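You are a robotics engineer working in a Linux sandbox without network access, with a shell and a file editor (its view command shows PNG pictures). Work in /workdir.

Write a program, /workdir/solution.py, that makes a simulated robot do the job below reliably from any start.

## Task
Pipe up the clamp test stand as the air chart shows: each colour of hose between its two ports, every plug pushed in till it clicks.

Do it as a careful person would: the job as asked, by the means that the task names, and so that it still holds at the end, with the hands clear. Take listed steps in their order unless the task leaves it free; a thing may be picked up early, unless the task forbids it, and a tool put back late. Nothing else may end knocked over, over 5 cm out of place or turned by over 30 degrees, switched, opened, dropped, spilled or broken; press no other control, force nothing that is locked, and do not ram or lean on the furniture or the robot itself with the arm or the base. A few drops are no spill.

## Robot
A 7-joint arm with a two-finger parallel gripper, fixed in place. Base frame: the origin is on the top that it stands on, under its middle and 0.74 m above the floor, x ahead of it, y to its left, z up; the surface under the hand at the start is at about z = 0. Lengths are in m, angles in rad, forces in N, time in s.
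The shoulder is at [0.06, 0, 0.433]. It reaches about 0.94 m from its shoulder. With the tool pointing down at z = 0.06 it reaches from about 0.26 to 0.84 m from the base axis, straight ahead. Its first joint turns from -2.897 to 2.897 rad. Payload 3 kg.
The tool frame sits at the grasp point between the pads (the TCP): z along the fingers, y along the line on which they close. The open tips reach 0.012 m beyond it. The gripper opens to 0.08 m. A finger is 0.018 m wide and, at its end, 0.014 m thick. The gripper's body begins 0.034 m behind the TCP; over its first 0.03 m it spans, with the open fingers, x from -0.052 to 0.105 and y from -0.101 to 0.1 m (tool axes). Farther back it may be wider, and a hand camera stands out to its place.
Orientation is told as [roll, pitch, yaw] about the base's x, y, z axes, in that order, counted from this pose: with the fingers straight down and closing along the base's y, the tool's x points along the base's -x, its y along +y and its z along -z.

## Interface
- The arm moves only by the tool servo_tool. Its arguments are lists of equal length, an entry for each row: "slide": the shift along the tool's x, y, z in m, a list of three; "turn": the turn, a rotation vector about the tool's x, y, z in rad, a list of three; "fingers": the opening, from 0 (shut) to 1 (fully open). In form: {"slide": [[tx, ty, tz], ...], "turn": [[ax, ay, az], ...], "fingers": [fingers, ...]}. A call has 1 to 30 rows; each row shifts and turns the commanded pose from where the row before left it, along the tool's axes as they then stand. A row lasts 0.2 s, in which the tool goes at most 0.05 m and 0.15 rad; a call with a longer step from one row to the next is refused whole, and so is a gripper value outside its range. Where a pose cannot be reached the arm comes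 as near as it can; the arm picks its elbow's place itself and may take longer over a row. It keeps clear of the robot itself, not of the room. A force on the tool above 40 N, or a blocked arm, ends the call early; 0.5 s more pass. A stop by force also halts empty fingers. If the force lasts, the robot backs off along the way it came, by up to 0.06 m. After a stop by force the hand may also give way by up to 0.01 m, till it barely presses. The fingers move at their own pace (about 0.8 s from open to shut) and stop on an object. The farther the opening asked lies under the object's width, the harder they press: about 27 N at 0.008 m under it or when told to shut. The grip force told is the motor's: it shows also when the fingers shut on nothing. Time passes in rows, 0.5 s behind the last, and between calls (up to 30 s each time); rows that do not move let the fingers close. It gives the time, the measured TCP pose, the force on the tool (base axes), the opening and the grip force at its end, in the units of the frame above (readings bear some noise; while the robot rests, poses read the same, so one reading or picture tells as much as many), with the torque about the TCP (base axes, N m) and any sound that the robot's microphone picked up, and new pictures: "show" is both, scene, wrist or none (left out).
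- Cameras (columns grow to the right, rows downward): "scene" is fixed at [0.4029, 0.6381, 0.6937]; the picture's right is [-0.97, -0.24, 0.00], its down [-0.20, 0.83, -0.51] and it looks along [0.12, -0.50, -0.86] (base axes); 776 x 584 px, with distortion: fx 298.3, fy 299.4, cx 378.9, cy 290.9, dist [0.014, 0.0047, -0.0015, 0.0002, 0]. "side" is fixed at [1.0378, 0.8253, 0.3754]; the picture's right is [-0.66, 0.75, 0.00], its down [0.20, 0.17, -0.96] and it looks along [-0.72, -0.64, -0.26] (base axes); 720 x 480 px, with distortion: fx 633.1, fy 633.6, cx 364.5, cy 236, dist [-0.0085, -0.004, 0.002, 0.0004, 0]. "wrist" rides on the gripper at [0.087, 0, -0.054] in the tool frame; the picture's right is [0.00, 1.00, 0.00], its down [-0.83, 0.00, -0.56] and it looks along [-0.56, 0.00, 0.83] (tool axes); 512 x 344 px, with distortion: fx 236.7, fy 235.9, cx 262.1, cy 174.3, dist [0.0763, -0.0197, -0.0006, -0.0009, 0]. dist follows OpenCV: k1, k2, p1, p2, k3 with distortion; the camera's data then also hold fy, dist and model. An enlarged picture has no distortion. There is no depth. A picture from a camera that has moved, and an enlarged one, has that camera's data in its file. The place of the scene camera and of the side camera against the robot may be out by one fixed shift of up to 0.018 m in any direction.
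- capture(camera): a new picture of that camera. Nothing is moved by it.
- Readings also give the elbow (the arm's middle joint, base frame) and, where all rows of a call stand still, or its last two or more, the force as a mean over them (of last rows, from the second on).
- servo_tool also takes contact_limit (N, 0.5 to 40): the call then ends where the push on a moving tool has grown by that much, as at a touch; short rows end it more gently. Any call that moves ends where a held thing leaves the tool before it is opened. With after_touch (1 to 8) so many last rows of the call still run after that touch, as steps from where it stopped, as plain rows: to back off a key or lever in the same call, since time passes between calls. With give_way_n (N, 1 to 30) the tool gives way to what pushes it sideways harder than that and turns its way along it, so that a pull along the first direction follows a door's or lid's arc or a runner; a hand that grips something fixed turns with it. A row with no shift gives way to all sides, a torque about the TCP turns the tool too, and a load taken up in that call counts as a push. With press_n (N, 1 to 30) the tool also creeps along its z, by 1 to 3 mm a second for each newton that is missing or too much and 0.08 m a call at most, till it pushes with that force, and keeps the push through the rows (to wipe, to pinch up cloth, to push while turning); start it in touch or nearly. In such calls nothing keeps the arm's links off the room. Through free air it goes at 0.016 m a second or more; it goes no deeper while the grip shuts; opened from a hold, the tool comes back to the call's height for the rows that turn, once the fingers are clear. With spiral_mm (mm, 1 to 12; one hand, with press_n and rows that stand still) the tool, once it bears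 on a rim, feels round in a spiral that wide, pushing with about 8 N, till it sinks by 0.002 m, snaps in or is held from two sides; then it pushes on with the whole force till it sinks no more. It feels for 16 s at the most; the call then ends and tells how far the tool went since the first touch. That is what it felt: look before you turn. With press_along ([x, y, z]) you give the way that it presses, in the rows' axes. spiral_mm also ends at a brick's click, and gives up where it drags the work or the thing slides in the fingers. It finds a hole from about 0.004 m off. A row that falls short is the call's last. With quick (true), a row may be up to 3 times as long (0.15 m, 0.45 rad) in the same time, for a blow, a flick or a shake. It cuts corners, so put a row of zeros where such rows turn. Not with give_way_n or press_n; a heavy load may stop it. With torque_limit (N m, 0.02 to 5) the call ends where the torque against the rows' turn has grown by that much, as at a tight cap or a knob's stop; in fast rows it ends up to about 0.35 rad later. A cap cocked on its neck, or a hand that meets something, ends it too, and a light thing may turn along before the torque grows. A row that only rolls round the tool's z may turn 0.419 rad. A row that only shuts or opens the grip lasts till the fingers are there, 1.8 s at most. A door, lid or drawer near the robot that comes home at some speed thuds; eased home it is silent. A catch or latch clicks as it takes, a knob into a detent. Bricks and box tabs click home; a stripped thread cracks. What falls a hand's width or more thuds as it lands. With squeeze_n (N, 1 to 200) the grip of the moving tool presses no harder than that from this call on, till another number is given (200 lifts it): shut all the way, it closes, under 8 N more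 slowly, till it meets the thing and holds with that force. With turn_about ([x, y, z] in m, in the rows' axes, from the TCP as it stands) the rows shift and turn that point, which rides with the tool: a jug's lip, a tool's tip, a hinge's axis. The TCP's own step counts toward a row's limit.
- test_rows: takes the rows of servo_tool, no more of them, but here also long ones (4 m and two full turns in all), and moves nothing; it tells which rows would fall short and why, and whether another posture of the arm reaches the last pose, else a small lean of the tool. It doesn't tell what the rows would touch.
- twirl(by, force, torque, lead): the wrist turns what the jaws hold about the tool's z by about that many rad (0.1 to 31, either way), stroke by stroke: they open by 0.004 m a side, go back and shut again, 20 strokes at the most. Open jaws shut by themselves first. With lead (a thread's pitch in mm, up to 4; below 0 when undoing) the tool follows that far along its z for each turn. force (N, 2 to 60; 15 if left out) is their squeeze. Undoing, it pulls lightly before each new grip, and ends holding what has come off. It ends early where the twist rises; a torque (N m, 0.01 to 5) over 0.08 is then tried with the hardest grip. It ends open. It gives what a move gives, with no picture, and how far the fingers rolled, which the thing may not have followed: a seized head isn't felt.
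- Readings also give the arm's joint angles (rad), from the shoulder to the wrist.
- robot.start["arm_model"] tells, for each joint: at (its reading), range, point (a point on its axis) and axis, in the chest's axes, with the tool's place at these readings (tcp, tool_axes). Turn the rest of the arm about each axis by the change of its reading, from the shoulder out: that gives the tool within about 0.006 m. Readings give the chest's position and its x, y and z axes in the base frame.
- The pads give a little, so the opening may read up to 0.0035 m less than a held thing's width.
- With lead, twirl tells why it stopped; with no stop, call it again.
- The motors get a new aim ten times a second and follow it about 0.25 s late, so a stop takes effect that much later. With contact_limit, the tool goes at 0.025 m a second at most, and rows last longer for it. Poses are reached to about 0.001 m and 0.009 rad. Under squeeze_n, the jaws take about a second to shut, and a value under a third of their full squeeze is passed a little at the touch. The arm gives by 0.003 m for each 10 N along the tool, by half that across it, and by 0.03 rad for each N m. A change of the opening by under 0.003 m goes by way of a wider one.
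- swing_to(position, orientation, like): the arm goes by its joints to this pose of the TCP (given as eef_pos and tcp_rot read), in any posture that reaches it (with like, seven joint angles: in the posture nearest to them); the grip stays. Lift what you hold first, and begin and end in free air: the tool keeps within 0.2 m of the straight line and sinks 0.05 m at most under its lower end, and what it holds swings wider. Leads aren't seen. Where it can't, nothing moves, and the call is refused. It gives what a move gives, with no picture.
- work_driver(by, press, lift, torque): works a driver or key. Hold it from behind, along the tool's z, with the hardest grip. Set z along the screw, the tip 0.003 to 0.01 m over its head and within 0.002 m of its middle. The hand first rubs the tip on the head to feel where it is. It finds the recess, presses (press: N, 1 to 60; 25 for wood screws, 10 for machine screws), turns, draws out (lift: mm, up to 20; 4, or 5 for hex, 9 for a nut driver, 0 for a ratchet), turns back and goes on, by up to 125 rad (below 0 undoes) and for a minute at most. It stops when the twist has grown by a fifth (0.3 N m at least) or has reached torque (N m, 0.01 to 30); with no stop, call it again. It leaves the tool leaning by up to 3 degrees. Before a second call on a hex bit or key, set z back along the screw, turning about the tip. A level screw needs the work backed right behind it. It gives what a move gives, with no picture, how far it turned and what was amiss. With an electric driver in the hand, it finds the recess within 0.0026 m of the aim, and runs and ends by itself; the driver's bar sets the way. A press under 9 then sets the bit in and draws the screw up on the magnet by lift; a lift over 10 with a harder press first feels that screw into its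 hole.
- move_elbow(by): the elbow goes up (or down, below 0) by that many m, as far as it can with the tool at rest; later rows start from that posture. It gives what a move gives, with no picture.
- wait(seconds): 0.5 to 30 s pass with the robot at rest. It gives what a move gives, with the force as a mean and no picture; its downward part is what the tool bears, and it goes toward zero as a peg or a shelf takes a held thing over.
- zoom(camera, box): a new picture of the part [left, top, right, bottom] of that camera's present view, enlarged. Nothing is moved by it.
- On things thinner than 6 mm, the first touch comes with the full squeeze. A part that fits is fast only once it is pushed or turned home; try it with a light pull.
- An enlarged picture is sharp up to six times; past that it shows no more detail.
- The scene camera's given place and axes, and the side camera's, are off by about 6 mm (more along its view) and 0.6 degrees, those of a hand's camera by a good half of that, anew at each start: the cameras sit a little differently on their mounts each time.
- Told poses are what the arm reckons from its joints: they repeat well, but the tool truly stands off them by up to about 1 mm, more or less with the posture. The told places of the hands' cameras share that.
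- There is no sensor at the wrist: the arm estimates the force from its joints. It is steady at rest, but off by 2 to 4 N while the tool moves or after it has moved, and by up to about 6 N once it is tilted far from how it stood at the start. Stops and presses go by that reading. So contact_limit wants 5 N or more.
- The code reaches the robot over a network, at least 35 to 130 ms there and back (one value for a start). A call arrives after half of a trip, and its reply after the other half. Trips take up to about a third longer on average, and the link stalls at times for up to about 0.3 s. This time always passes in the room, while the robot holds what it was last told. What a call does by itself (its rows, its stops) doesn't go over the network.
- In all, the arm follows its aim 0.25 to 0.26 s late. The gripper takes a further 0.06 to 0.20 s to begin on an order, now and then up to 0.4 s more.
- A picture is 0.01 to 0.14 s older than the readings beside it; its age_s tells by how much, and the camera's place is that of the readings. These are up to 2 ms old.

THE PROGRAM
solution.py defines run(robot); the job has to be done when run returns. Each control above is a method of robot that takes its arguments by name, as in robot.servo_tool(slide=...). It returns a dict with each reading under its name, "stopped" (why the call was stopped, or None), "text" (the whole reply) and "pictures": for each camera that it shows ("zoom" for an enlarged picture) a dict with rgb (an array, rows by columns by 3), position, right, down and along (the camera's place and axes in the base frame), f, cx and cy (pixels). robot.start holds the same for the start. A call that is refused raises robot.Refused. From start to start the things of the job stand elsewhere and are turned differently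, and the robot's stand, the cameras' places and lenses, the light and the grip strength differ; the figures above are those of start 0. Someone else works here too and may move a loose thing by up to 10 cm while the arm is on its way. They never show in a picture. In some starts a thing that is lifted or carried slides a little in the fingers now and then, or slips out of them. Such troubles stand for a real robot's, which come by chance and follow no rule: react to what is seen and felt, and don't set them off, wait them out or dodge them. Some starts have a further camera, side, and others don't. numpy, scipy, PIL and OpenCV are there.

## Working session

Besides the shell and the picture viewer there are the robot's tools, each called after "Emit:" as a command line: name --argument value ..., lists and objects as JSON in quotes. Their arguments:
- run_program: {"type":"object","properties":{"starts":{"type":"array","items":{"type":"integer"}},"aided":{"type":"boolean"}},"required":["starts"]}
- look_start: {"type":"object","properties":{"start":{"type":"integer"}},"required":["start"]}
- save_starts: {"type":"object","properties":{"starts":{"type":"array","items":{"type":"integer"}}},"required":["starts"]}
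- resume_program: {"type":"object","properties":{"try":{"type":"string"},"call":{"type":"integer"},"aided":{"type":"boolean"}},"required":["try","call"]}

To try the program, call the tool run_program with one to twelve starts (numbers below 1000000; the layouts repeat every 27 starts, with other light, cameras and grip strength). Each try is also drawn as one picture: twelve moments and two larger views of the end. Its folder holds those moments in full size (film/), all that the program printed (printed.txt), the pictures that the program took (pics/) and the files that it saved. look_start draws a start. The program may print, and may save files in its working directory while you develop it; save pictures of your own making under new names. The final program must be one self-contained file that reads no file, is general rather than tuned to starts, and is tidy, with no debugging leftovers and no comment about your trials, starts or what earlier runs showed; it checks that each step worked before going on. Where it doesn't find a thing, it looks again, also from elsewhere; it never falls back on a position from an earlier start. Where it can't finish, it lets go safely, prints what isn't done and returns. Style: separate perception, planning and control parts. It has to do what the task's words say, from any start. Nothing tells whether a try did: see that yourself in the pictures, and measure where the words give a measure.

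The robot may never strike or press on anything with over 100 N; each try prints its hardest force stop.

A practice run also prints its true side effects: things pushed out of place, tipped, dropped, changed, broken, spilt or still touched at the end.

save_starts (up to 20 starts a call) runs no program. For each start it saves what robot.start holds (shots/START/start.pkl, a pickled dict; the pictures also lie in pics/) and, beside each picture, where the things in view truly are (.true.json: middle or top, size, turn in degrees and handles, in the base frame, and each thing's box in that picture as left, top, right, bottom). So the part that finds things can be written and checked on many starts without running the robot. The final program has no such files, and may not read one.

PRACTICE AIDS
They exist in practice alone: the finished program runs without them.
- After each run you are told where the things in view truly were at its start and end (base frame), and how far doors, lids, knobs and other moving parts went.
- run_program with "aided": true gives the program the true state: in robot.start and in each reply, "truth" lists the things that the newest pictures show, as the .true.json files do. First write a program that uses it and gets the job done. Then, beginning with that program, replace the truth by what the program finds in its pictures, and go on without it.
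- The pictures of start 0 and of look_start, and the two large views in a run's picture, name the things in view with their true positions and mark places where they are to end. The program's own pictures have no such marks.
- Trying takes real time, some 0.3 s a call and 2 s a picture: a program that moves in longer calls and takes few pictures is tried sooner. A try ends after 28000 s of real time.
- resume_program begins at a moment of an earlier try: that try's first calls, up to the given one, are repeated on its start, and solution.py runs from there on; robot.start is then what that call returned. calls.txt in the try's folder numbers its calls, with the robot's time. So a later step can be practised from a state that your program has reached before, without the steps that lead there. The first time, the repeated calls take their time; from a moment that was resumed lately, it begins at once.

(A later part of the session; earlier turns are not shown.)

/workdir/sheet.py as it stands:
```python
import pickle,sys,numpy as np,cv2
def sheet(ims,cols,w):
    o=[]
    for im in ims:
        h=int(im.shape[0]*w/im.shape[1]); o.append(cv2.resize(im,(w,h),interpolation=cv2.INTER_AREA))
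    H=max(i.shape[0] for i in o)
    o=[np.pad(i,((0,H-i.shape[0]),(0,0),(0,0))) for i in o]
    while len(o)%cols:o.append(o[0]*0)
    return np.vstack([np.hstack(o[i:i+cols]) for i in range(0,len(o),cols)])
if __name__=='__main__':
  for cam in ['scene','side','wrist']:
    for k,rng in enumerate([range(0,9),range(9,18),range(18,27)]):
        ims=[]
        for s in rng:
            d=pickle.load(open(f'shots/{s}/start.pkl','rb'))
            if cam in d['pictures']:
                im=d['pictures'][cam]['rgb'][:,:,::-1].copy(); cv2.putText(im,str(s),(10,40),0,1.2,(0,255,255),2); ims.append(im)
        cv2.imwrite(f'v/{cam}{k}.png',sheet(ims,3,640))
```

```bash
cd /workdir && cat src/30_arm.py src/32_job.py; cat tails/debug.py
```

```text
# =============================================================================
# Control
# =============================================================================

class Setback(Exception):
    """A step did not work; the job goes on from a new look at the bench."""


class Arm:
    """Moves the hand and takes pictures with its camera."""

    def __init__(self, robot):
        self.robot = robot
        self.reading = robot.start
        self.kinematics = Kinematics(robot.start)
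        self.lens = Picture(robot.start["pictures"]["wrist"])
        self.aim = self.measured()
        self.camera_axes = self.aim.axes.T @ self.lens.told.axes
        self.pose = Pose(self.aim.origin, nearest_turn(heading_of(self.aim.axes[:, 0]), 270), 0.0)
        self.opening = FULL_OPENING
        self.mount = np.zeros(6)
        self.holding = None         # the least width of what is held
        self.clicked = False

    def measured(self):
        turn = Rotation.from_euler("xyz", self.reading["tcp_rot"]).as_matrix()
        return Frame(np.array(self.reading["eef_pos"], float), turn @ TOOL_DOWN)

    @property
    def force(self):
        return np.array(self.reading["ft_force"])

    def _call(self, control, **arguments):
        try:
            self.reading = control(**arguments)
        except self.robot.Refused as refusal:
            raise Setback(f"a move was refused ({refusal})") from None
        heard = [line for line in self.reading["text"].splitlines() if "heard" in line]
        self.clicked |= any(sound in line for line in heard for sound in ("snap", "click"))

    def _arrive(self, pose):
        """Note where the last call left the hand; True if it ran to its end."""
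        stopped = bool(self.reading["stopped"])
        self.aim = self.measured() if stopped else pose.frame
        self.pose = replace(pose, tip=self.aim.origin)
        if self.holding and self.reading["grip_width"] < self.holding:
            self.holding = None
            raise Setback("the hose slipped out of the fingers")
        return not stopped

    def glide(self, pose, speed=0.1, rest=0, **options):
        """Go straight to a pose close by; False if something stopped the hand."""
        shift = pose.tip - self.aim.origin
        turn = Rotation.from_matrix(self.aim.axes.T @ pose.frame.axes).as_rotvec()
        count = int(min(max(np.linalg.norm(shift) / speed / 0.2, np.linalg.norm(turn) / 0.12) + 1, 30 - rest))
        slides = [shift / count @ self.aim.axes @ rotation(turn * k / count) for k in range(count)]
        still = [[0.0, 0.0, 0.0]] * rest
        self._call(self.robot.servo_tool, slide=[slide.tolist() for slide in slides] + still,
                   turn=[(turn / count).tolist()] * count + still,
                   fingers=[self.opening / FULL_OPENING] * (count + rest), **options)
        return self._arrive(pose)

    def stay(self, rows=1, **options):
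        still = [[0.0, 0.0, 0.0]] * rows
        self._call(self.robot.servo_tool, slide=still, turn=still,
                   fingers=[self.opening / FULL_OPENING] * rows, **options)
        return self._arrive(self.pose)

    def set_opening(self, width):
        self.opening, self.holding = width, None
        self.stay(2)

    def swing(self, pose, angles):
        orientation = Rotation.from_matrix(pose.frame.axes @ TOOL_DOWN).as_euler("xyz")
        self._call(self.robot.swing_to, position=pose.tip.tolist(), orientation=orientation.tolist(),
                   like=angles.tolist())
        if not self._arrive(pose):
            raise Setback("the arm was stopped on its way")

    def travel(self, pose, stray=0.02):
        """Go to a pose in its best posture, keeping near the straight line."""
        legs = self.kinematics.route(self.pose, np.array(self.reading["joint angles"]), pose, stray)
        if legs is None:
            raise Setback("a pose is out of reach")
        for leg, angles in legs:
            self.swing(leg, angles)

    def _zoom(self, box):
        reply = self.robot.zoom(camera="wrist", box=[int(edge) for edge in box])
        return Picture(reply["pictures"]["zoom"], self.mount)

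    def wide_pictures(self, eye, heading, lean):
        """All that the camera sees past the fingers from there, in six enlarged tiles."""
        self.travel(pose_with_eye(eye, heading, lean), stray=0.06)
        self.stay()
        return [self._zoom((x, y, x + 182, y + 123)) for x in (0, 165, 330) for y in (0, 118)]

    def close_picture(self, points, border):
        """An enlarged picture of these points with a border (m) round them."""
        self.lens.told = Frame(self.aim.to_base(HAND_CAMERA), self.aim.axes @ self.camera_axes)
        self.lens.remount(self.mount)
        pixels = self.lens.project(points)
        size = np.array(self.lens.rgb.shape[1::-1])
        span = np.ptp(pixels, axis=0) + 2 * border * self.lens.scale(np.mean(points, 0))
        span = size * np.clip((span / size).max(), 1 / 6, 0.9)
        corner = np.clip((pixels.min(0) + pixels.max(0) - span) / 2, 0, size - span)
        return self._zoom((*corner, *(corner + span)))


# Places for the camera: (eye, heading, lean), about the searched spot or in the stand's frame.
SEARCH_VIEWS = (((-0.12, 0.0, 0.42), 180, 20), ((0.0, 0.04, 0.42), 270, 32), ((0.16, -0.02, 0.42), 360, 24))
CHART_VIEWS = (((0.0, 0.10, 0.36), 270, 78), ((0.10, 0.06, 0.34), 265, 75), ((-0.08, 0.06, 0.34), 275, 75))
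BENCH_VIEWS = (((-0.09, 0.03, 0.52), 270, 22), ((0.09, 0.03, 0.52), 270, 22), ((0.0, 0.21, 0.52), 270, 40))
MOST_STEPS = 40


class Job:
    """Runs the whole job, one grasp at a time, with a new look before each."""

    def __init__(self, robot):
        self.arm = Arm(robot)
        self.stand = self.cast = self.piping = self.finder = self.planner = None
        self.latched = set()        # ports whose plug has clicked in
        self.tried = []             # grasps that brought no plug home since the last one did
        self.held = None            # the plug in the hand, in the tool's frame

    # ---- looking ------------------------------------------------------------

    def find_stand(self):
        for side in (15, -15, 45, -45, 0, 30):
            spot = 0.47 * heading_vector(float(side))
            pictures = [picture for eye, heading, lean in SEARCH_VIEWS
                        for picture in self.arm.wide_pictures(spot + eye, heading, lean)]
            found = locate_stand(pictures)
            if found:
                self.stand, self.arm.mount = found
                self.cast = colour_cast(pictures, self.stand)
                self.finder = HoseFinder(self.stand)
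                return
        raise Setback("the test stand was not found")

    def view(self, eye, heading, lean):
        return View(self.arm.wide_pictures(self.stand.to_base(eye), heading, lean), self.cast)

    def find_piping(self):
        for place in CHART_VIEWS:
            self.piping = read_chart(self.view(*place))
            if self.piping:
                return
        raise Setback("the air chart could not be read")

    def survey(self, shift=(0.0, 0.0, 0.0)):
        hoses = self.finder.find([self.view(np.add(eye, shift), *turn) for eye, *turn in BENCH_VIEWS])
        for colour, hose in hoses.items():
            latched = self.latched & set(self.piping[colour])
            if len(hose.plugs) + len(latched) > 2:
                self.latched -= latched - hose.ports
            hose.ports = self.latched & latched
            hose.plugs = hose.plugs[:2 - len(hose.ports)]
        self.planner = Planner(self.arm.kinematics, self.stand, hoses)

    def examine_lying(self, plug):
        """The exact pose of a plug under the hand."""
        picture = self.arm.close_picture(plug.point(np.array([-PLUG_HALF, PLUG_HALF])), 0.012)
        guesses = variants(plug, range(-15, 16, 3), (0,), (0, 30))
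        plug, quality = EdgeFitter(picture, plug_edges).fit(guesses, 0.009, (50, 50, 400, 20, 20, 3))
        if quality < 0.45:
            raise Setback("the plug is not where it was seen")
        return plug

    def examine_held(self, picture=None):
        """Measure anew how the plug sits in the fingers."""
        plug = self.held.carried_by(self.arm.aim)
        picture = picture or self.arm.close_picture(plug.point(np.array([-PLUG_HALF, PLUG_HALF])), 0.006)
        guesses = variants(plug, (0,), range(-24, 25, 8), (0, 15, 30, 45))
        plug, quality = EdgeFitter(picture, plug_edges).fit(guesses, 0.008, (100, 100, 100, 8, 8, 8))
        if quality < 0.4:
            raise Setback("the plug is not properly in the fingers")
        self.held = plug.within(self.arm.aim)

    # ---- taking and laying --------------------------------------------------

    def approach(self, pose, height):
        self.arm.travel(pose.at_height(max(0.2, pose.tip[2] + 0.1)), stray=0.04)
        self.arm.travel(pose.shifted(UP * height), stray=0.005)

    def take_plug(self, grasp):
        arm = self.arm
        self.approach(grasp.pose, 0.04)
        arm.set_opening(0.05)
        plug = self.examine_lying(grasp.plug)
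        options = [other for other in self.planner.plug_grasps(grasp.colour, plug)
                   if abs(other.pose.heading - grasp.pose.heading) < 45]
        if not options:
            raise Setback("there is no room to take the plug")
        pose = min(options, key=lambda other: other.cost).pose
        arm.opening = PICK_OPENING
        arm.glide(pose.shifted(UP * 0.02), speed=0.05)
        if not arm.glide(pose, speed=0.02, contact_limit=10) and arm.aim.origin[2] > pose.tip[2] + 0.004:
            raise Setback("something is in the way of the fingers")
        arm.set_opening(0.0)
        if not 0.0115 < arm.reading["grip_width"] < 0.0175:
            raise Setback("the fingers did not close on one plug")
        arm.holding = 0.008
        self.held = plug.within(arm.aim)
        self.held = Part(self.held.centre * (1, 0, 1), unit(self.held.axis * (1, 0, 1)),
                         unit(np.cross((0, 1, 0), self.held.axis)))
        arm.glide(arm.pose.shifted(UP * 0.07), speed=0.06, rest=1)
        self.examine_held()

    def take_hose(self, grasp):
        arm = self.arm
        self.approach(grasp.pose, 0.04)
        arm.opening = PICK_OPENING
        arm.glide(grasp.pose.shifted(UP * 0.015), speed=0.04)
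        arm.glide(grasp.pose.at_height(max(grasp.pose.tip[2] - 0.005, tip_drop(grasp.pose.lean))),
                  speed=0.012, contact_limit=7)
        arm.set_opening(0.0)
        if arm.reading["grip_width"] < 0.001:
            raise Setback("the fingers missed the hose")
        arm.holding = 0.0008
        arm.glide(arm.pose.shifted(UP * 0.04), speed=0.06)

    def hang_over(self, landing, heading, tail, tether=None):
        """Lift the free end, and lower it till its plug touches the bench at the landing place."""
        spot = landing.plug.point(PLUG_HALF)
        poses = [self.planner.aloft(self.arm.pose.tip, self.arm.pose.heading, max(tail + 0.04, 0.16)),
                 self.planner.aloft(spot, heading, max(tail + 0.04, 0.16))]
        for pose in poses:
            self.arm.travel(tether(pose) if tether else pose)

    def lay_out(self, grasp, port, heading):
        """Lift the hose by the held plug and lay it with its other plug on the open bench."""
        arm, planner = self.arm, self.planner
        landing = planner.landing(grasp.colour, planner.port(port))
        points = planner.hoses[grasp.colour].points
        if landing is None or len(points) == 0:
            return
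        far_end = points[lengths_along(points, grasp.pose.tip).argmax()]
        arm.travel(planner.aloft(0.3 * arm.pose.tip + 0.7 * far_end, arm.pose.heading, WHOLE_LENGTH + 0.05))
        over = planner.aloft(landing.plug.point(PLUG_HALF), heading, WHOLE_LENGTH + 0.05)
        over = over.shifted(0.025 * heading_vector(over.heading))
        arm.travel(over)
        arm.stay(5)
        arm.glide(over.at_height(WHOLE_LENGTH + 0.012), speed=0.04)
        arm.glide(over.shifted(-0.13 * landing.plug.axis).at_height(0.33), speed=0.08)

    def put_down(self, grasp):
        """Lay the held end of a hose on the open bench and let go."""
        arm, planner = self.arm, self.planner
        root = max(planner.roots(grasp.colour), key=lambda place: np.linalg.norm(place - grasp.pose.tip))
        landing = planner.landing(grasp.colour, root)
        if landing is None:
            raise Setback("there is no place to lay the plug")
        reach = 0.88 * (WHOLE_LENGTH - grasp.tail) - 0.03 if planner.hoses[grasp.colour].ports else np.inf

        def tether(pose):
            offset = pose.tip - root
            return replace(pose, tip=root + offset * min(1, reach / np.linalg.norm(offset)))

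        heading = nearest_turn(landing.pose.heading + 180 * grasp.backward, 275)
        self.hang_over(landing, heading, grasp.tail, tether)
        place = landing.plug.point(PLUG_HALF - grasp.tail) + UP * 0.015
        low = planner.rooms[grasp.colour].raised_clear(tether(Pose(place, arm.pose.heading, grasp.pose.lean)))
        arm.travel(low.at_height(max(low.tip[2], 0.12)))
        arm.glide(low, speed=0.06)
        self.let_go()

    def let_go(self):
        arm = self.arm
        self.held = None
        arm.set_opening(RELEASE_OPENING)
        arm.glide(withdrawn(arm.pose, 0.03), speed=0.04)
        arm.glide(withdrawn(arm.pose, 0.03).shifted(UP * 0.05))
        arm.opening = FULL_OPENING
        arm.glide(arm.pose.at_height(max(arm.pose.tip[2], 0.28)), speed=0.15)

    # ---- plugging in --------------------------------------------------------

    def carry_to(self, seat):
        """Bring the held plug over its port, winding the wrist with the fingers down."""
        arm = self.arm
        start = arm.pose
        for share in (0.25, 0.75) if abs(seat.heading - start.heading) > 120 else (0.5,):
            between = start.toward(seat, share)
            arm.travel(self.planner.aloft(between.tip, between.heading, max(CARRY_HEIGHT, start.tip[2] - 0.05)))
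        arm.travel(seat.at_height(0.2))
        arm.travel(seat.shifted(UP * 0.024), stray=0.003)

    def sight(self, port, heading):
        """From a picture of both plug and port, the pose that seats the one in the other."""
        arm = self.arm
        arm.stay()
        top = Part(self.planner.port(port), UP, heading_vector(heading))
        picture = arm.close_picture(np.array([top.point(-0.012), arm.aim.to_base(self.held.point(-PLUG_HALF))]), 0.003)
        self.examine_held(picture)
        seen, quality = EdgeFitter(picture, port_edges).fit([top], 0.004, (1200, 1200, 1200, 1e4, 1e4, 1e4))
        return seat_pose(self.held, (seen if quality > 0.5 else top).centre, heading)

    def enter(self, seat):
        """Lower the plug's stem into the hole; False if it meets the rim."""
        arm = self.arm
        arm.glide(seat.shifted(UP * 0.016), speed=0.02, rest=1)
        arm.glide(seat.shifted(UP * 0.007), speed=0.008, contact_limit=9)
        return arm.measured().origin[2] < seat.tip[2] + 0.0095

    def push_home(self, seat):
        arm = self.arm
        for extra in (0.002, 0.004, 0.006, 0.008):
            arm.glide(seat.shifted(UP * -extra), speed=0.008)
            if arm.clicked or arm.force[2] > 22:
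                break
        arm.glide(seat, speed=0.01)
        return arm.clicked

    def plug_in(self, grasp):
        arm, planner, colour = self.arm, self.planner, grasp.colour
        port = max(set(self.piping[colour]) - self.latched, key=list(PORTS).index)
        seat = planner.insertion(colour, self.held, port, arm.pose.heading)
        if seat is None:
            raise Setback("held like this, the plug cannot be brought to its port")
        hose = planner.hoses[colour]
        others = [plug for plug in hose.plugs if plug is not grasp.plug]
        if not hose.ports and (hose.under or not others or not planner.stays_in_reach(colour, others[0], port)):
            self.lay_out(grasp, port, seat.heading)
        self.carry_to(seat)
        arm.clicked = False
        for _ in range(3):
            seat = self.sight(port, seat.heading)
            if self.enter(seat) and self.push_home(seat):
                self.latched.add(port)
                self.tried.clear()
                self.let_go()
                return
            arm.glide(seat.shifted(UP * 0.024), speed=0.02)
        raise Setback(f"the {colour} plug did not go into {port}")

    # ---- the whole job ------------------------------------------------------

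    def recover(self, grasp):
        try:
            if self.arm.holding:
                self.arm.glide(self.arm.pose.at_height(max(self.arm.pose.tip[2], 0.18)))
                self.put_down(grasp)
                return
        except Setback as setback:
            print(f"While laying the {grasp.colour} hose down: {setback}.")
        self.let_go()

    def work(self):
        self.find_stand()
        self.find_piping()
        for _ in range(MOST_STEPS):
            self.survey()
            if len(self.latched) == len(PORTS):
                return
            grasp = self.planner.next_grasp(self.piping, self.tried)
            if grasp is None:
                raise Setback("no hose that is still to do can be taken")
            self.tried.append(grasp)
            try:
                if grasp.plug:
                    self.take_plug(grasp)
                    self.plug_in(grasp)
                else:
                    self.take_hose(grasp)
                    self.put_down(grasp)
            except Setback as setback:
                print(f"With the {grasp.colour} hose: {setback}.")
                self.recover(grasp)


def run(robot):
    job = Job(robot)
    try:
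        job.work()
    except Setback as setback:
        print(f"Stopped: {setback}.")
    missing = [port for port in PORTS if port not in job.latched]
    print(f"Not done: no plug in {', '.join(missing)}." if missing else "All ten plugs have clicked in.")


# ---- debug tail
import pickle, time, traceback, os
np.set_printoptions(precision=4, suppress=True, linewidth=250)
_F = open('log.txt', 'w'); _N = [0]; _J = []; _CALLS=[0]
def _log(*a):
    print('%6.1f c%d' % (_J[0].arm.reading['time_s'] if _J else 0, _CALLS[0]), *a, file=_F); _F.flush()
def _pd(p): return dict(rgb=cv2.imencode('.png', p.rgb.astype(np.uint8))[1], f=p.f, cx=p.middle[0], cy=p.middle[1], position=p.told.origin, right=p.told.axes[:, 0], down=p.told.axes[:, 1], along=p.told.axes[:, 2])
def _fmt(x):
    if isinstance(x, Pose): return 'Pose(%s h%.0f l%.1f)' % (x.tip, x.heading, x.lean)
    if isinstance(x, Part): return 'Part(%s %s)' % (x.centre, x.axis.round(3))
    if isinstance(x, Grasp): return 'Grasp(%.1f %s %s %s tail %.2f)' % (x.cost, x.colour, _fmt(x.pose), 'plug' if x.plug else 'PINCH', x.tail)
    if isinstance(x, tuple): return ' '.join(_fmt(y) for y in x)
    if isinstance(x, (float, np.floating)): return '%.3f' % x
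    if isinstance(x, (dict, list, Picture)) or callable(x): return '.'
    return str(x)
def _wrap(cls, name, before=False):
    f = getattr(cls, name)
    def g(self, *a, **k):
        if before: _log('>', name, _fmt(a))
        try: r = f(self, *a, **k)
        except Setback as e:
            _log('!!', name, e); raise
        if not before: _log('<', name, _fmt(a), '->', _fmt(r))
        return r
    setattr(cls, name, g)
for _n in ['take_plug', 'take_hose', 'lay_out', 'put_down', 'let_go', 'carry_to', 'recover', 'plug_in']: _wrap(Job, _n, True)
for _n in ['sight', 'enter', 'push_home']: _wrap(Job, _n)
for _n in ['next_grasp', 'landing', 'insertion']: _wrap(Planner, _n)
_call0 = Arm._call
def _call(self, control, **k):
    _CALLS[0]+=1
    _call0(self, control, **k); r = self.reading; m = self.measured()
    _log('   ', 'swing' if 'like' in k else 'servo', r['eef_pos'], 'h%.0f l%.0f' % (heading_of(m.axes[:, 1]) + 90, np.degrees(np.arcsin(m.axes[2, 0]))), 'F', r['ft_force'], 'w', r['grip_width'], r['finger_force'], 'STOP ' + str(r['stopped'])[:150] if r['stopped'] else '', *[l for l in r['text'].splitlines() if 'heard' in l or 'short' in l or 'reach' in l])
Arm._call = _call
_zoom0=Arm._zoom
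def _zoom(self,box):
    _CALLS[0]+=1; return _zoom0(self,box)
Arm._zoom=_zoom
_fit0 = EdgeFitter.fit
def _fit(self, guesses, *a):
    part, q = _fit0(self, guesses, *a); p = self.picture; _N[0] += 1; arm = _J[0].arm
    im = p.rgb.astype(np.uint8)[:, :, ::-1].copy()
    for u, v in p.project(self.edges_of(part, p.eye)):
        m = (u + v) / 2; cv2.line(im, tuple(np.int32((u + m) * 8)), tuple(np.int32((v + m) * 8)), (255, 0, 255), 1, cv2.LINE_AA, 4)
    cv2.putText(im, '%d t%.0f q%.2f' % (_N[0], arm.reading['time_s'], q), (5, 20), 0, .6, (0, 255, 255), 2)
    cv2.imwrite('f%03d.jpg' % _N[0], im)
    h = part.within(arm.aim)
    _log('fit', _N[0], self.edges_of.__name__, 'q%.2f' % q, _fmt(part), 'moved', (part.centre - guesses[0].centre) * 1000, 'tool', (h.centre * 1000).round(1), 'ang %.1f %.1f' % (np.degrees(np.arctan2(h.axis[0], h.axis[2])), np.degrees(h.axis[1])))
    pickle.dump(dict(pic=_pd(p), mount=arm.mount, kind=self.edges_of.__name__, part=vars(part), guess=vars(guesses[len(guesses)//2]), q=q, aim=vars(arm.aim), holding=arm.holding), open('f%03d.pkl' % _N[0], 'wb'))
    return part, q
EdgeFitter.fit = _fit
_T = []; _wide0 = Arm.wide_pictures
def _wide(self, *a):
    _T.append(_wide0(self, *a)); del _T[:-3]; return _T[-1]
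Arm.wide_pictures = _wide
_find0 = HoseFinder.find; _S = [0]
def _find(self, views):
    H = _find0(self, views); v = views[-1]; _S[0] += 1
    BGR = dict(red=(0, 0, 255), blue=(255, 80, 0), black=(255, 0, 255), green=(0, 255, 0), yellow=(0, 255, 255))
    im = v.rgb[:, :, ::-1].astype(np.uint8).copy()
    cv2.putText(im, '%d t%.0f' % (_S[0], _J[0].arm.reading['time_s']), (160, 60), 0, 1.2, (0, 0, 255), 3)
    cv2.imwrite('r%02d.jpg' % _S[0], im)
    for c, h in H.items():
        for p, u in zip(h.points[::2], v.project(h.points[::2])): cv2.circle(im, tuple(np.int32(u)), 1, BGR[c], 1)
        for p in h.plugs:
            a, b = v.project(p.point(np.array([-.015, .0225]))); cv2.arrowedLine(im, tuple(np.int32(a)), tuple(np.int32(b)), (255, 255, 255), 2)
        _log('survey', _S[0], c, len(h.points), h.ports or '', h.under or '', *['%s h%.0f t%.0f' % (p.centre.round(3), heading_of(p.axis), np.degrees(np.arcsin(p.axis[2]))) for p in h.plugs])
    cv2.imwrite('s%02d.jpg' % _S[0], im)
    pickle.dump(dict(tiles=[[_pd(p) for p in t] for t in _T], mount=_J[0].arm.mount, stand=vars(self.stand), cast=_J[0].cast, latched=set(_J[0].latched)), open('s%02d.pkl' % _S[0], 'wb'))
    return H
HoseFinder.find = _find
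_init0 = Job.__init__
def _init(self, robot):
    _init0(self, robot); _J.append(self)
Job.__init__ = _init
MOST_STEPS = 16
```

```bash
cd /workdir && cat sh.py; ls runs/008_start0 | head -100 | tr '\n' ' '; python sh.py 3 620 'runs/008_start0/r*.jpg'
```

```text
import sys,glob,cv2
from sheet import sheet
# usage: sh.py cols w pattern...
ims=[cv2.imread(f) for p in sys.argv[3:] for f in sorted(glob.glob('runs/'+p))]
cv2.imwrite('v/a.png',sheet(ims,int(sys.argv[1]),int(sys.argv[2])))
calls.txt f001.jpg f001.pkl f002.jpg f002.pkl f003.jpg f003.pkl f004.jpg f004.pkl f005.jpg f005.pkl f006.jpg f006.pkl f007.jpg f007.pkl f008.jpg f008.pkl film film.png log.txt pics printed.txt r01.jpg r02.jpg r03.jpg r04.jpg r05.jpg s01.jpg s01.pkl s02.jpg s02.pkl s03.jpg s03.pkl s04.jpg s04.pkl s05.jpg s05.pkl solution.py Traceback (most recent call last):
  File "/workdir/sh.py", line 5, in <module>
    cv2.imwrite('v/a.png',sheet(ims,int(sys.argv[1]),int(sys.argv[2])))
                          ~~~~~^^^^^^^^^^^^^^^^^^^^^^^^^^^^^^^^^^^^^^^
  File "/workdir/sheet.py", line 6, in sheet
    H=max(i.shape[0] for i in o)
ValueError: max() iterable argument is empty
```

View /workdir/v/a.png

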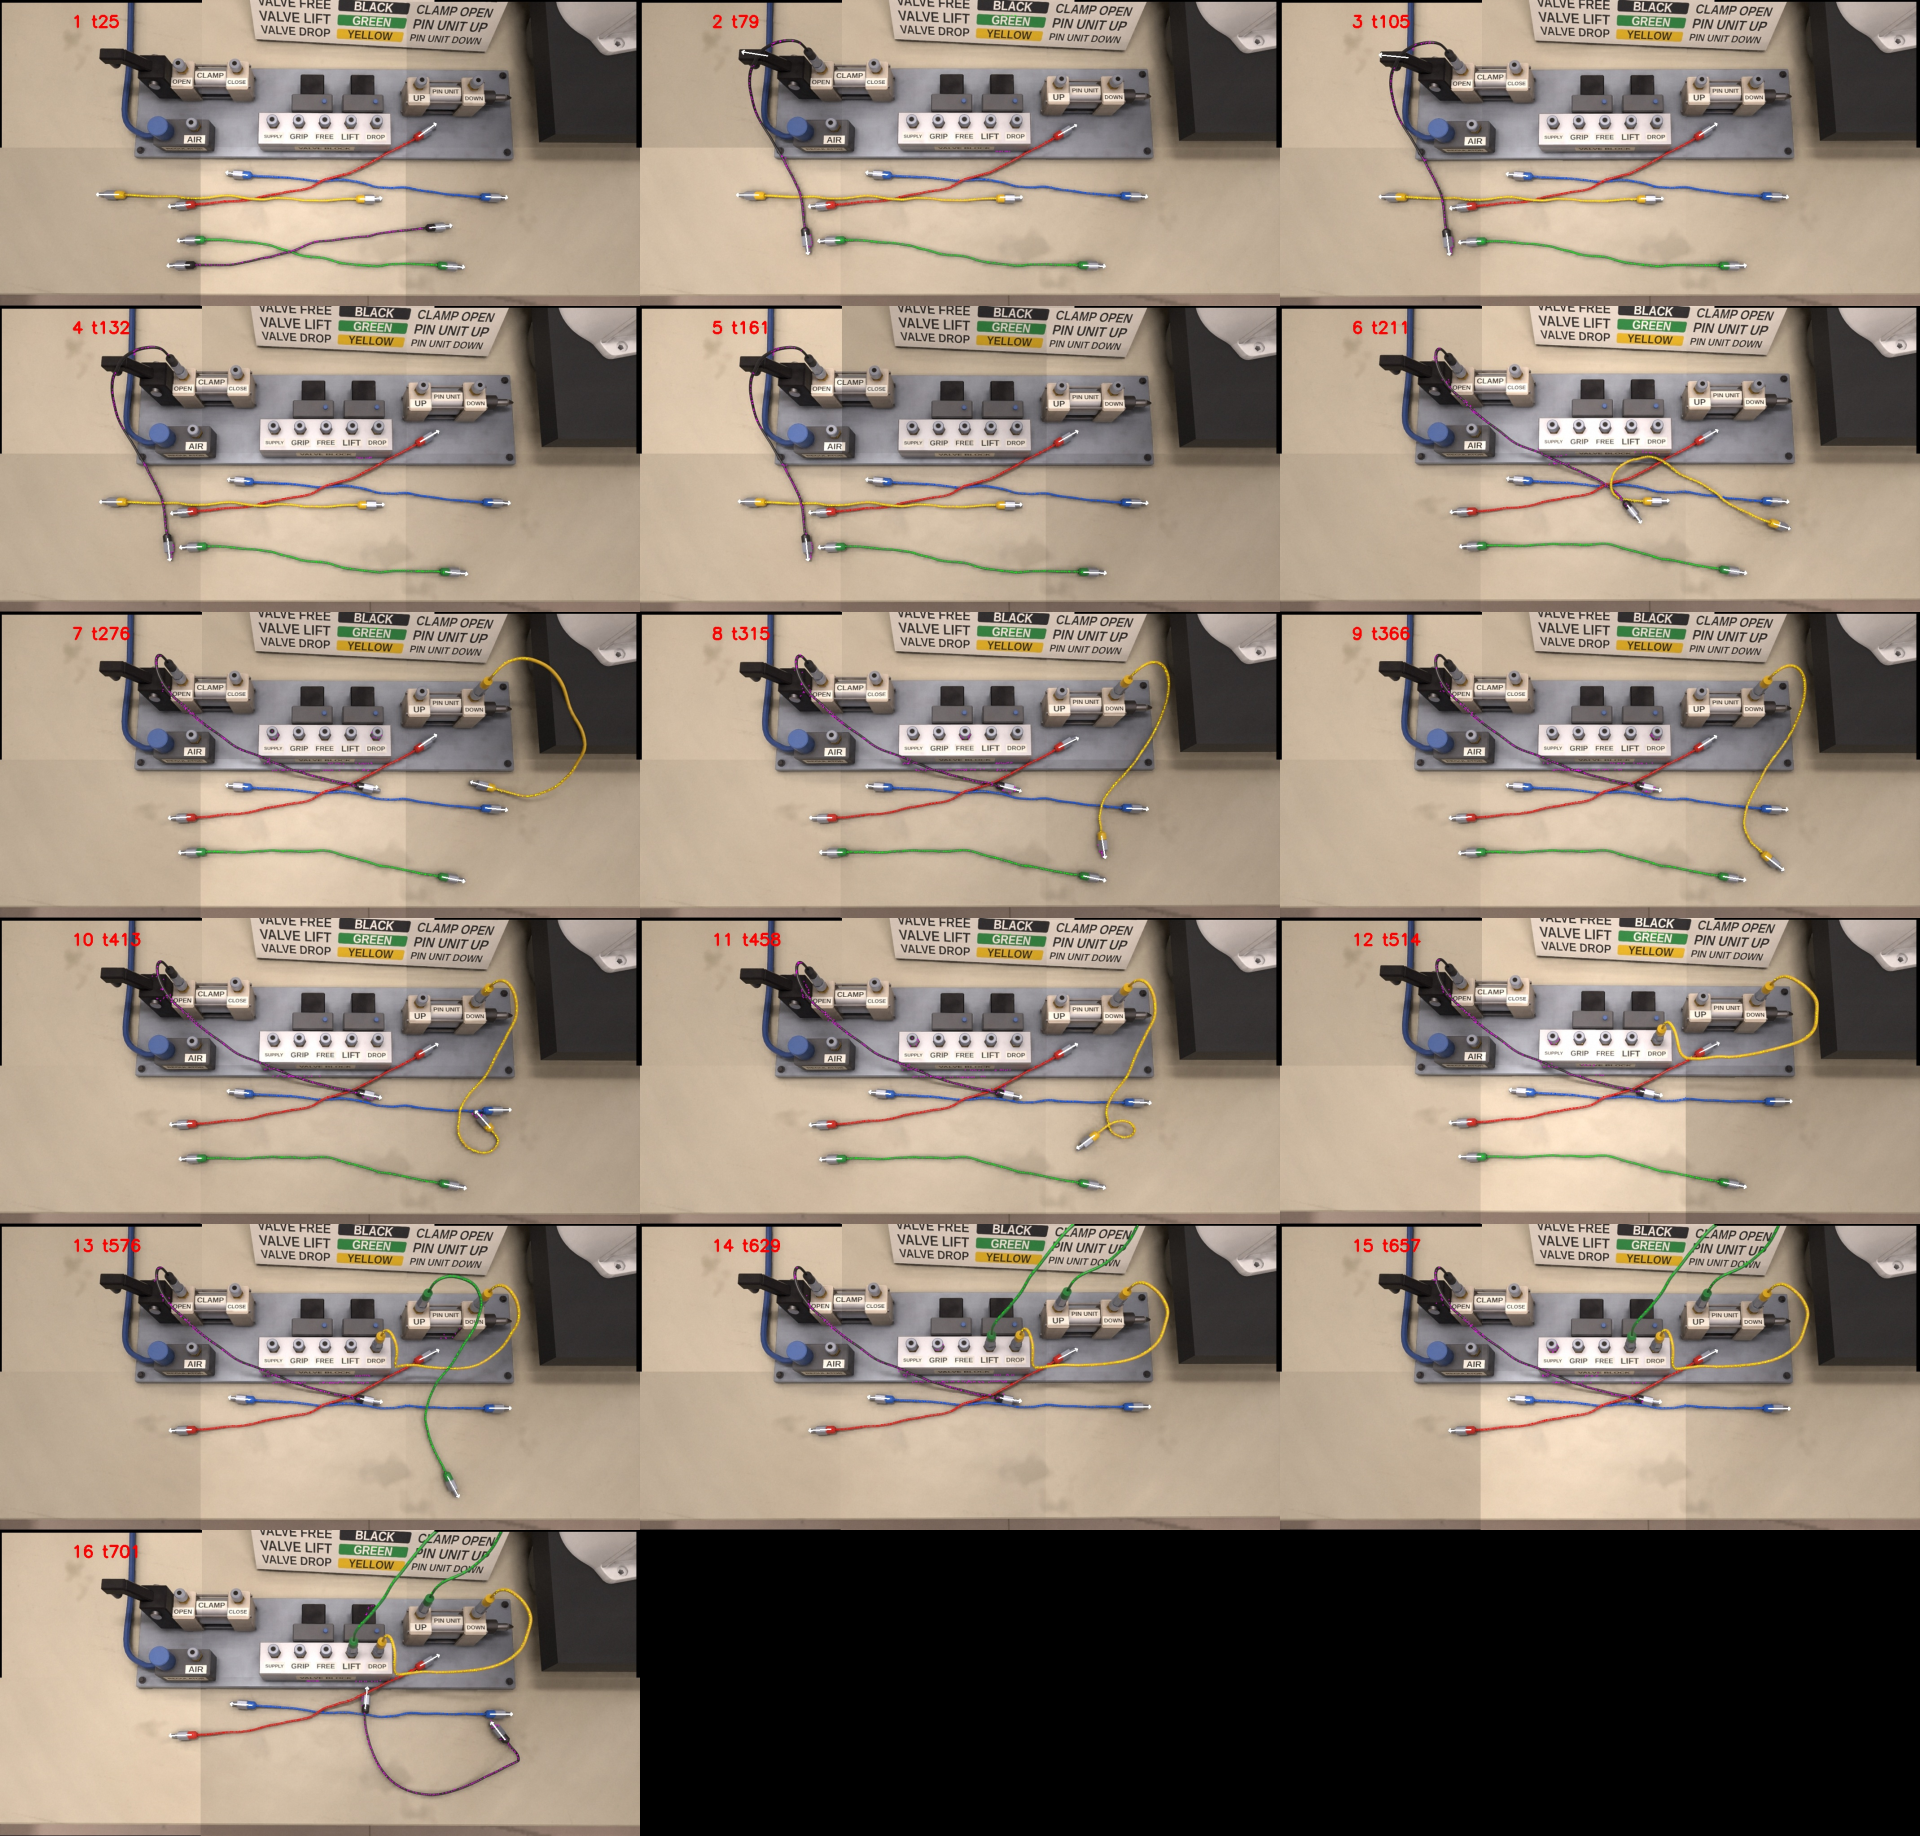

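```bash
cd /workdir && python sh.py 2 800 '008_start0/s0*.jpg'; grep -v "swing\|servo\|survey" runs/008_start26/log.txt | cut -c1-190 | head -120
```

```text
  24.8 c56 < next_grasp . . -> Grasp(0.0 black Pose([0.292  0.3443 0.016 ] h186 l45.0) plug tail 0.03)
  24.8 c56 > take_plug Grasp(0.0 black Pose([0.292  0.3443 0.016 ] h186 l45.0) plug tail 0.03)
  34.0 c61 fit 1 plug_edges q0.67 Part([0.2851 0.3445 0.0057] [-0.996 -0.088  0.026]) moved [ 1.0406  1.0066 -1.3452] tool [-30.7   0.9  40.5] ang 46.5 1.0
  40.2 c66 fit 2 plug_edges q0.78 Part([0.2847 0.3457 0.0761] [-0.996 -0.08   0.039]) moved [-0.4205  1.2165  0.4748] tool [-1.1  1.2 12.8] ang 45.7 0.5
  40.2 c66 > plug_in Grasp(0.0 black Pose([0.292  0.3443 0.016 ] h186 l45.0) plug tail 0.03)
  40.2 c66 < insertion black Part([-0.0011  0.0012  0.0128] [0.716 0.008 0.698]) clamp OPEN 185.026 -> Pose([0.7015 0.0942 0.0882] h152 l-45.7)
  40.2 c66 > carry_to Pose([0.7015 0.0942 0.0882] h152 l-45.7)
  50.0 c74 fit 3 plug_edges q0.79 Part([0.7115 0.0903 0.1037] [ 0.025 -0.004 -1.   ]) moved [ 0.6422 -0.2965 -0.2736] tool [-1.4  1.3 13.5] ang 44.4 0.5
  50.0 c74 fit 4 port_edges q0.52 Part([0.7121 0.0926 0.0711] [0. 0. 1.]) moved [1.1891 2.0028 0.6336] tool [22.3  3.6 35.9] ang -134.3 0.0
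  50.0 c74 < sight clamp OPEN 152.000 -> Pose([0.7022 0.0964 0.0893] h152 l-44.4)
  53.2 c76 < enter Pose([0.7022 0.0964 0.0893] h152 l-44.4) -> False
  55.1 c79 fit 5 plug_edges q0.72 Part([0.7099 0.0926 0.1041] [-0.065  0.032 -0.997]) moved [-2.2026  0.0033 -0.5429] tool [ 0.3  0.3 12.6] ang 48.5 -0.1
  55.1 c79 fit 6 port_edges q0.61 Part([0.7122 0.0925 0.0715] [ 0. -0.  1.]) moved [1.2712 1.8184 0.9995] tool [21.6  1.2 37.3] ang -135.6 0.0
  55.1 c79 < sight clamp OPEN 152.000 -> Pose([0.7039 0.0965 0.0896] h152 l-48.5)
  58.2 c81 < enter Pose([0.7039 0.0965 0.0896] h152 l-48.5) -> True
  62.0 c84 < push_home Pose([0.7039 0.0965 0.0896] h152 l-48.5) -> True
  62.0 c84 > let_go 
  79.1 c114 < next_grasp . . -> Grasp(2.9 yellow Pose([0.8384 0.2892 0.019 ] h360 l37.0) plug tail 0.03)
  79.1 c114 > take_plug Grasp(2.9 yellow Pose([0.8384 0.2892 0.019 ] h360 l37.0) plug tail 0.03)
  89.4 c120 fit 7 plug_edges q0.71 Part([0.8432 0.2903 0.0059] [ 0.999 -0.02   0.03 ]) moved [-3.1422  1.0725 -1.0673] tool [-28.1  -1.1  45.3] ang 54.7 1.1
  89.4 c120 !! take_plug there is no room to take the plug
  89.4 c120 > recover Grasp(2.9 yellow Pose([0.8384 0.2892 0.019 ] h360 l37.0) plug tail 0.03)
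  89.4 c120 > let_go 
 104.8 c148 < next_grasp . . -> Grasp(1.1 black Pose([0.7661 0.1064 0.126 ] h360 l55.0) plug tail 0.03)
 104.8 c148 > take_plug Grasp(1.1 black Pose([0.7661 0.1064 0.126 ] h360 l55.0) plug tail 0.03)
 116.0 c154 fit 8 plug_edges q0.37 Part([0.7842 0.0982 0.1215] [ 0.957 -0.044  0.287]) moved [ 8.0611 -8.1727  5.9061] tool [-26.1   8.2  40.3] ang 51.7 2.5
 116.0 c154 !! take_plug the plug is not where it was seen
 116.0 c154 > recover Grasp(1.1 black Pose([0.7661 0.1064 0.126 ] h360 l55.0) plug tail 0.03)
 116.0 c154 > let_go 
 132.4 c183 < next_grasp . . -> Grasp(3.3 black Pose([0.7262 0.116  0.1646] h164 l0.0) PINCH tail 0.04)
 132.4 c183 > take_hose Grasp(3.3 black Pose([0.7262 0.116  0.1646] h164 l0.0) PINCH tail 0.04)
 146.8 c189 !! take_hose the fingers missed the hose
 146.8 c189 > recover Grasp(3.3 black Pose([0.7262 0.116  0.1646] h164 l0.0) PINCH tail 0.04)
 146.8 c189 > let_go 
 161.3 c217 < next_grasp . . -> Grasp(3.6 yellow Pose([0.8263 0.2902 0.0177] h358 l25.0) PINCH tail 0.04)
 161.3 c217 > take_hose Grasp(3.6 yellow Pose([0.8263 0.2902 0.0177] h358 l25.0) PINCH tail 0.04)
 179.6 c225 > put_down Grasp(3.6 yellow Pose([0.8263 0.2902 0.0177] h358 l25.0) PINCH tail 0.04)
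 179.6 c225 < landing yellow [0.417  0.2956 0.01  ] -> Grasp(0.1 yellow Pose([0.1874 0.3366 0.016 ] h170 l45.0) plug tail 0.03)
 194.8 c232 > let_go 
 211.3 c260 < next_grasp . . -> Grasp(0.0 yellow Pose([0.1863 0.3341 0.0211] h168 l25.0) plug tail 0.03)
 211.3 c260 > take_plug Grasp(0.0 yellow Pose([0.1863 0.3341 0.0211] h168 l25.0) plug tail 0.03)
 221.7 c266 fit 9 plug_edges q0.64 Part([0.1846 0.3344 0.0087] [-0.938  0.212 -0.275]) moved [ 2.5494 -0.6431 -1.1566] tool [-20.5  -0.1  48.2] ang 49.0 0.7
 228.2 c271 fit 10 plug_edges q0.78 Part([0.1843 0.3355 0.0792] [-0.931  0.22  -0.29 ]) moved [-0.2563  1.1149  0.4438] tool [-0.1  1.  11.9] ang 44.1 0.6
 228.2 c271 > plug_in Grasp(0.0 yellow Pose([0.1863 0.3341 0.0211] h168 l25.0) plug tail 0.03)
 228.2 c271 < insertion yellow Part([-0.0001  0.001   0.0119] [0.696 0.01  0.718]) pin unit DOWN 167.271 -> Pose([0.2402 0.1246 0.0885] h420 l-44.1)
 228.2 c271 > lay_out Grasp(0.0 yellow Pose([0.1863 0.3341 0.0211] h168 l25.0) plug tail 0.03) pin unit DOWN 420.000
 228.2 c271 < landing yellow [0.237  0.1168 0.0705] -> Grasp(0.2 yellow Pose([0.254  0.3548 0.016 ] h86 l45.0) plug tail 0.03)
 246.4 c278 > carry_to Pose([0.2402 0.1246 0.0885] h420 l-44.1)
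 253.9 c286 fit 11 plug_edges q0.69 Part([0.2377 0.1174 0.1037] [ 0.027 -0.007 -1.   ]) moved [ 0.7655  0.5745 -0.2761] tool [ 0.8  1.4 11.5] ang 44.5 1.5
 253.9 c286 fit 12 port_edges q0.67 Part([0.2388 0.1157 0.0706] [0. 0. 1.]) moved [ 1.8444 -1.1491  0.1446] tool [23.1  3.2 35.9] ang -135.9 0.0
 253.9 c286 < sight pin unit DOWN 420.000 -> Pose([0.2413 0.1229 0.0889] h420 l-44.5)
 257.0 c288 < enter Pose([0.2413 0.1229 0.0889] h420 l-44.5) -> True
 259.6 c290 < push_home Pose([0.2413 0.1229 0.0889] h420 l-44.5) -> True
 259.6 c290 > let_go 
 276.1 c318 < next_grasp . . -> Grasp(4.4 yellow Pose([0.1557 0.2668 0.0242] h187 l25.0) PINCH tail 0.08)
 276.1 c318 > take_hose Grasp(4.4 yellow Pose([0.1557 0.2668 0.0242] h187 l25.0) PINCH tail 0.08)
 290.6 c326 > put_down Grasp(4.4 yellow Pose([0.1557 0.2668 0.0242] h187 l25.0) PINCH tail 0.08)
 290.6 c326 < landing yellow [0.237  0.1168 0.1025] -> Grasp(0.2 yellow Pose([0.254  0.3548 0.016 ] h86 l45.0) plug tail 0.03)
 300.2 c330 > let_go 
 315.4 c358 < next_grasp . . -> Grasp(2.2 yellow Pose([0.2456 0.348  0.019 ] h96 l45.0) plug tail 0.03)
 315.4 c358 > take_plug Grasp(2.2 yellow Pose([0.2456 0.348  0.019 ] h96 l45.0) plug tail 0.03)
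 327.6 c365 fit 13 plug_edges q0.71 Part([0.2474 0.3558 0.0057] [-0.074  0.996  0.046]) moved [ 2.6589 -0.1287 -1.2716] tool [-32.3   2.6  43. ] ang 47.6 1.7
 333.7 c370 fit 14 plug_edges q0.77 Part([0.2501 0.3555 0.0757] [0.126 0.991 0.036]) moved [ 1.0236 -0.0558 -0.008 ] tool [-1.8  1.  12.9] ang 44.5 -0.5
 333.7 c370 > plug_in Grasp(2.2 yellow Pose([0.2456 0.348  0.019 ] h96 l45.0) plug tail 0.03)
 333.7 c370 < insertion yellow Part([-0.0018  0.001   0.0129] [ 0.7   -0.008  0.714]) valve DROP 82.273 -> Pose([0.3916 0.1872 0.0759] h104 l-44.5)
 333.7 c370 > carry_to Pose([0.3916 0.1872 0.0759] h104 l-44.5)
 340.3 c374 !! carry_to a move was refused (it found no way there; nothing moved)
 340.3 c374 !! plug_in a move was refused (it found no way there; nothing moved)
 340.3 c374 > recover Grasp(2.2 yellow Pose([0.2456 0.348  0.019 ] h96 l45.0) plug tail 0.03)
 341.1 c375 > put_down Grasp(2.2 yellow Pose([0.2456 0.348  0.019 ] h96 l45.0) plug tail 0.03)
 341.1 c375 < landing yellow [0.237  0.1168 0.1025] -> Grasp(0.2 yellow Pose([0.2056 0.38   0.016 ] h97 l45.0) plug tail 0.03)
 351.2 c380 > let_go 
 365.7 c408 < next_grasp . . -> Grasp(0.0 yellow Pose([0.1999 0.3795 0.016 ] h141 l45.0) plug tail 0.03)
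 365.7 c408 > take_plug Grasp(0.0 yellow Pose([0.1999 0.3795 0.016 ] h141 l45.0) plug tail 0.03)
 376.3 c415 fit 15 plug_edges q0.60 Part([0.1966 0.3839 0.0064] [-0.73   0.684  0.001]) moved [ 2.919  -0.6435 -0.6331] tool [-31.3   1.3  38.9] ang 45.0 4.1
 382.6 c420 fit 16 plug_edges q0.78 Part([0.1974 0.3846 0.0759] [-0.717  0.696  0.031]) moved [ 0.7705  0.7233 -0.4937] tool [-1.4  1.1 12.7] ang 46.7 1.0
 382.6 c420 > plug_in Grasp(0.0 yellow Pose([0.1999 0.3795 0.016 ] h141 l45.0) plug tail 0.03)
 382.6 c420 < insertion yellow Part([-0.0014  0.0011  0.0127] [0.728 0.018 0.685]) valve DROP 136.882 -> Pose([0.3875 0.1843 0.0756] h132 l-46.7)
 382.6 c420 > carry_to Pose([0.3875 0.1843 0.0756] h132 l-46.7)
 386.0 c421 !! carry_to a pose is out of reach
 386.0 c421 !! plug_in a pose is out of reach
 386.0 c421 > recover Grasp(0.0 yellow Pose([0.1999 0.3795 0.016 ] h141 l45.0) plug tail 0.03)
 386.8 c422 > put_down Grasp(0.0 yellow Pose([0.1999 0.3795 0.016 ] h141 l45.0) plug tail 0.03)
 386.8 c422 < landing yellow [0.237  0.1168 0.1025] -> Grasp(0.2 yellow Pose([0.254  0.3548 0.016 ] h86 l45.0) plug tail 0.03)
 396.6 c424 !! put_down a pose is out of reach
 396.6 c424 > let_go 
 412.8 c452 < next_grasp . . -> Grasp(3.5 yellow Pose([0.1843 0.3328 0.0146] h286 l0.0) PINCH tail 0.07)
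 412.8 c452 > take_hose Grasp(3.5 yellow Pose([0.1843 0.3328 0.0146] h286 l0.0) PINCH tail 0.07)
 428.4 c460 > put_down Grasp(3.5 yellow Pose([0.1843 0.3328 0.0146] h286 l0.0) PINCH tail 0.07)
 428.4 c460 < landing yellow [0.237  0.1168 0.1025] -> Grasp(0.2 yellow Pose([0.254  0.3548 0.016 ] h86 l45.0) plug tail 0.03)
 439.0 c464 > let_go 
 457.7 c492 < next_grasp . . -> Grasp(0.2 yellow Pose([0.2663 0.3327 0.024 ] h396 l45.0) plug tail 0.03)
 457.7 c492 > take_plug Grasp(0.2 yellow Pose([0.2663 0.3327 0.024 ] h396 l45.0) plug tail 0.03)
 469.0 c498 fit 17 plug_edges q0.47 Part([0.2731 0.3382 0.0113] [ 0.758  0.649 -0.066]) moved [ 0.3209  0.8005 -3.6525] tool [-31.1  -0.5  43.4] ang 41.2 -4.6
 476.1 c503 fit 18 plug_edges q0.77 Part([0.2724 0.3367 0.0782] [ 0.736  0.642 -0.213]) moved [-0.6569 -1.5055 -3.1393] tool [-3.9  0.7 13.4] ang 36.5 -0.5
 476.1 c503 > plug_in Grasp(0.2 yellow Pose([0.2663 0.3327 0.024 ] h396 l45.0) plug tail 0.03)
 476.1 c503 < insertion yellow Part([-0.0039  0.0007  0.0134] [ 0.595 -0.009  0.804]) valve DROP 400.572 -> Pose([0.394  0.1885 0.0765] h452 l-36.5)
 476.1 c503 > carry_to Pose([0.394  0.1885 0.0765] h452 l-36.5)
 490.5 c512 fit 19 plug_edges q0.70 Part([0.3951 0.1778 0.092 ] [-0.007 -0.004 -1.   ]) moved [0.0208 0.3653 0.0139] tool [-3.6  0.7 13.2] ang 36.3 -0.4
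 490.5 c512 fit 20 port_edges q0.60 Part([0.3969 0.1775 0.0591] [ 0. -0.  1.]) moved [1.7465 0.0181 0.603 ] tool [15.6  2.5 39.9] ang -143.5 0.0
 490.5 c512 < sight valve DROP 452.000 -> Pose([0.3957 0.1881 0.0771] h452 l-36.3)
 493.6 c514 < enter Pose([0.3957 0.1881 0.0771] h452 l-36.3) -> True
 497.5 c517 < push_home Pose([0.3957 0.1881 0.0771] h452 l-36.3) -> True
 497.5 c517 > let_go 
 514.4 c545 < next_grasp . . -> Grasp(0.0 green Pose([0.6956 0.3665 0.016 ] h360 l45.0) plug tail 0.03)
 514.4 c545 > take_plug Grasp(0.0 green Pose([0.6956 0.3665 0.016 ] h360 l45.0) plug tail 0.03)
 523.2 c550 fit 21 plug_edges q0.70 Part([0.7022 0.3669 0.0064] [0.999 0.033 0.03 ]) moved [-1.4037  0.39   -0.6178] tool [-30.4  -0.4  39.7] ang 46.7 -1.9
 529.8 c555 fit 22 plug_edges q0.76 Part([0.7024 0.3658 0.0763] [0.999 0.03  0.039]) moved [ 0.15   -1.1278 -0.1158] tool [-1.2  1.1 12.6] ang 45.5 0.2
 529.8 c555 > plug_in Grasp(0.0 green Pose([0.6956 0.3665 0.016 ] h360 l45.0) plug tail 0.03)
 529.8 c555 < insertion green Part([-0.0012  0.0011  0.0126] [0.713 0.003 0.701]) pin unit UP 361.891 -> Pose([0.3266 0.1265 0.088 ] h440 l-45.5)
 529.8 c555 > carry_to Pose([0.3266 0.1265 0.088 ] h440 l-45.5)
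 541.0 c564 fit 23 plug_edges q0.69 Part([0.3265 0.1163 0.1043] [ 0.008 -0.017 -1.   ]) moved [ 0.4896 -0.3538  0.2906] tool [-1.6  1.7 12.6] ang 44.6 0.6
 541.0 c564 fit 24 port_edges q0.47 Part([0.3284 0.1168 0.0703] [-0. -0.  1.]) moved [ 2.4245  0.1759 -0.1641] tool [23.2  3.5 35.8] ang -134.5 -0.0
 541.0 c564 < sight pin unit UP 440.000 -> Pose([0.3261 0.1267 0.0879] h440 l-44.6)
 544.1 c566 < enter Pose([0.3261 0.1267 0.0879] h440 l-44.6) -> False
 546.0 c569 fit 25 plug_edges q0.81 Part([0.3259 0.1178 0.1039] [ 0.001 -0.005 -1.   ]) moved [-0.1061  1.1916 -0.1034] tool [-0.7  1.4 11.9] ang 44.3 0.1
 546.0 c569 fit 26 port_edges q0.51 Part([0.3285 0.1174 0.0713] [-0. -0.  1.]) moved [2.5456 0.7697 0.826 ] tool [22.2  4.  35. ] ang -135.4 -0.0
 546.0 c569 < sight pin unit UP 440.000 -> Pose([0.3287 0.1263 0.0888] h440 l-44.3)
 549.1 c571 < enter Pose([0.3287 0.1263 0.0888] h440 l-44.3) -> False
 551.2 c574 fit 27 plug_edges q0.76 Part([0.3282 0.1176 0.1047] [ 0.001  0.019 -1.   ]) moved [-0.3495  0.2117 -0.144 ] tool [-0.5  1.  11.9] ang 45.4 -0.1
```

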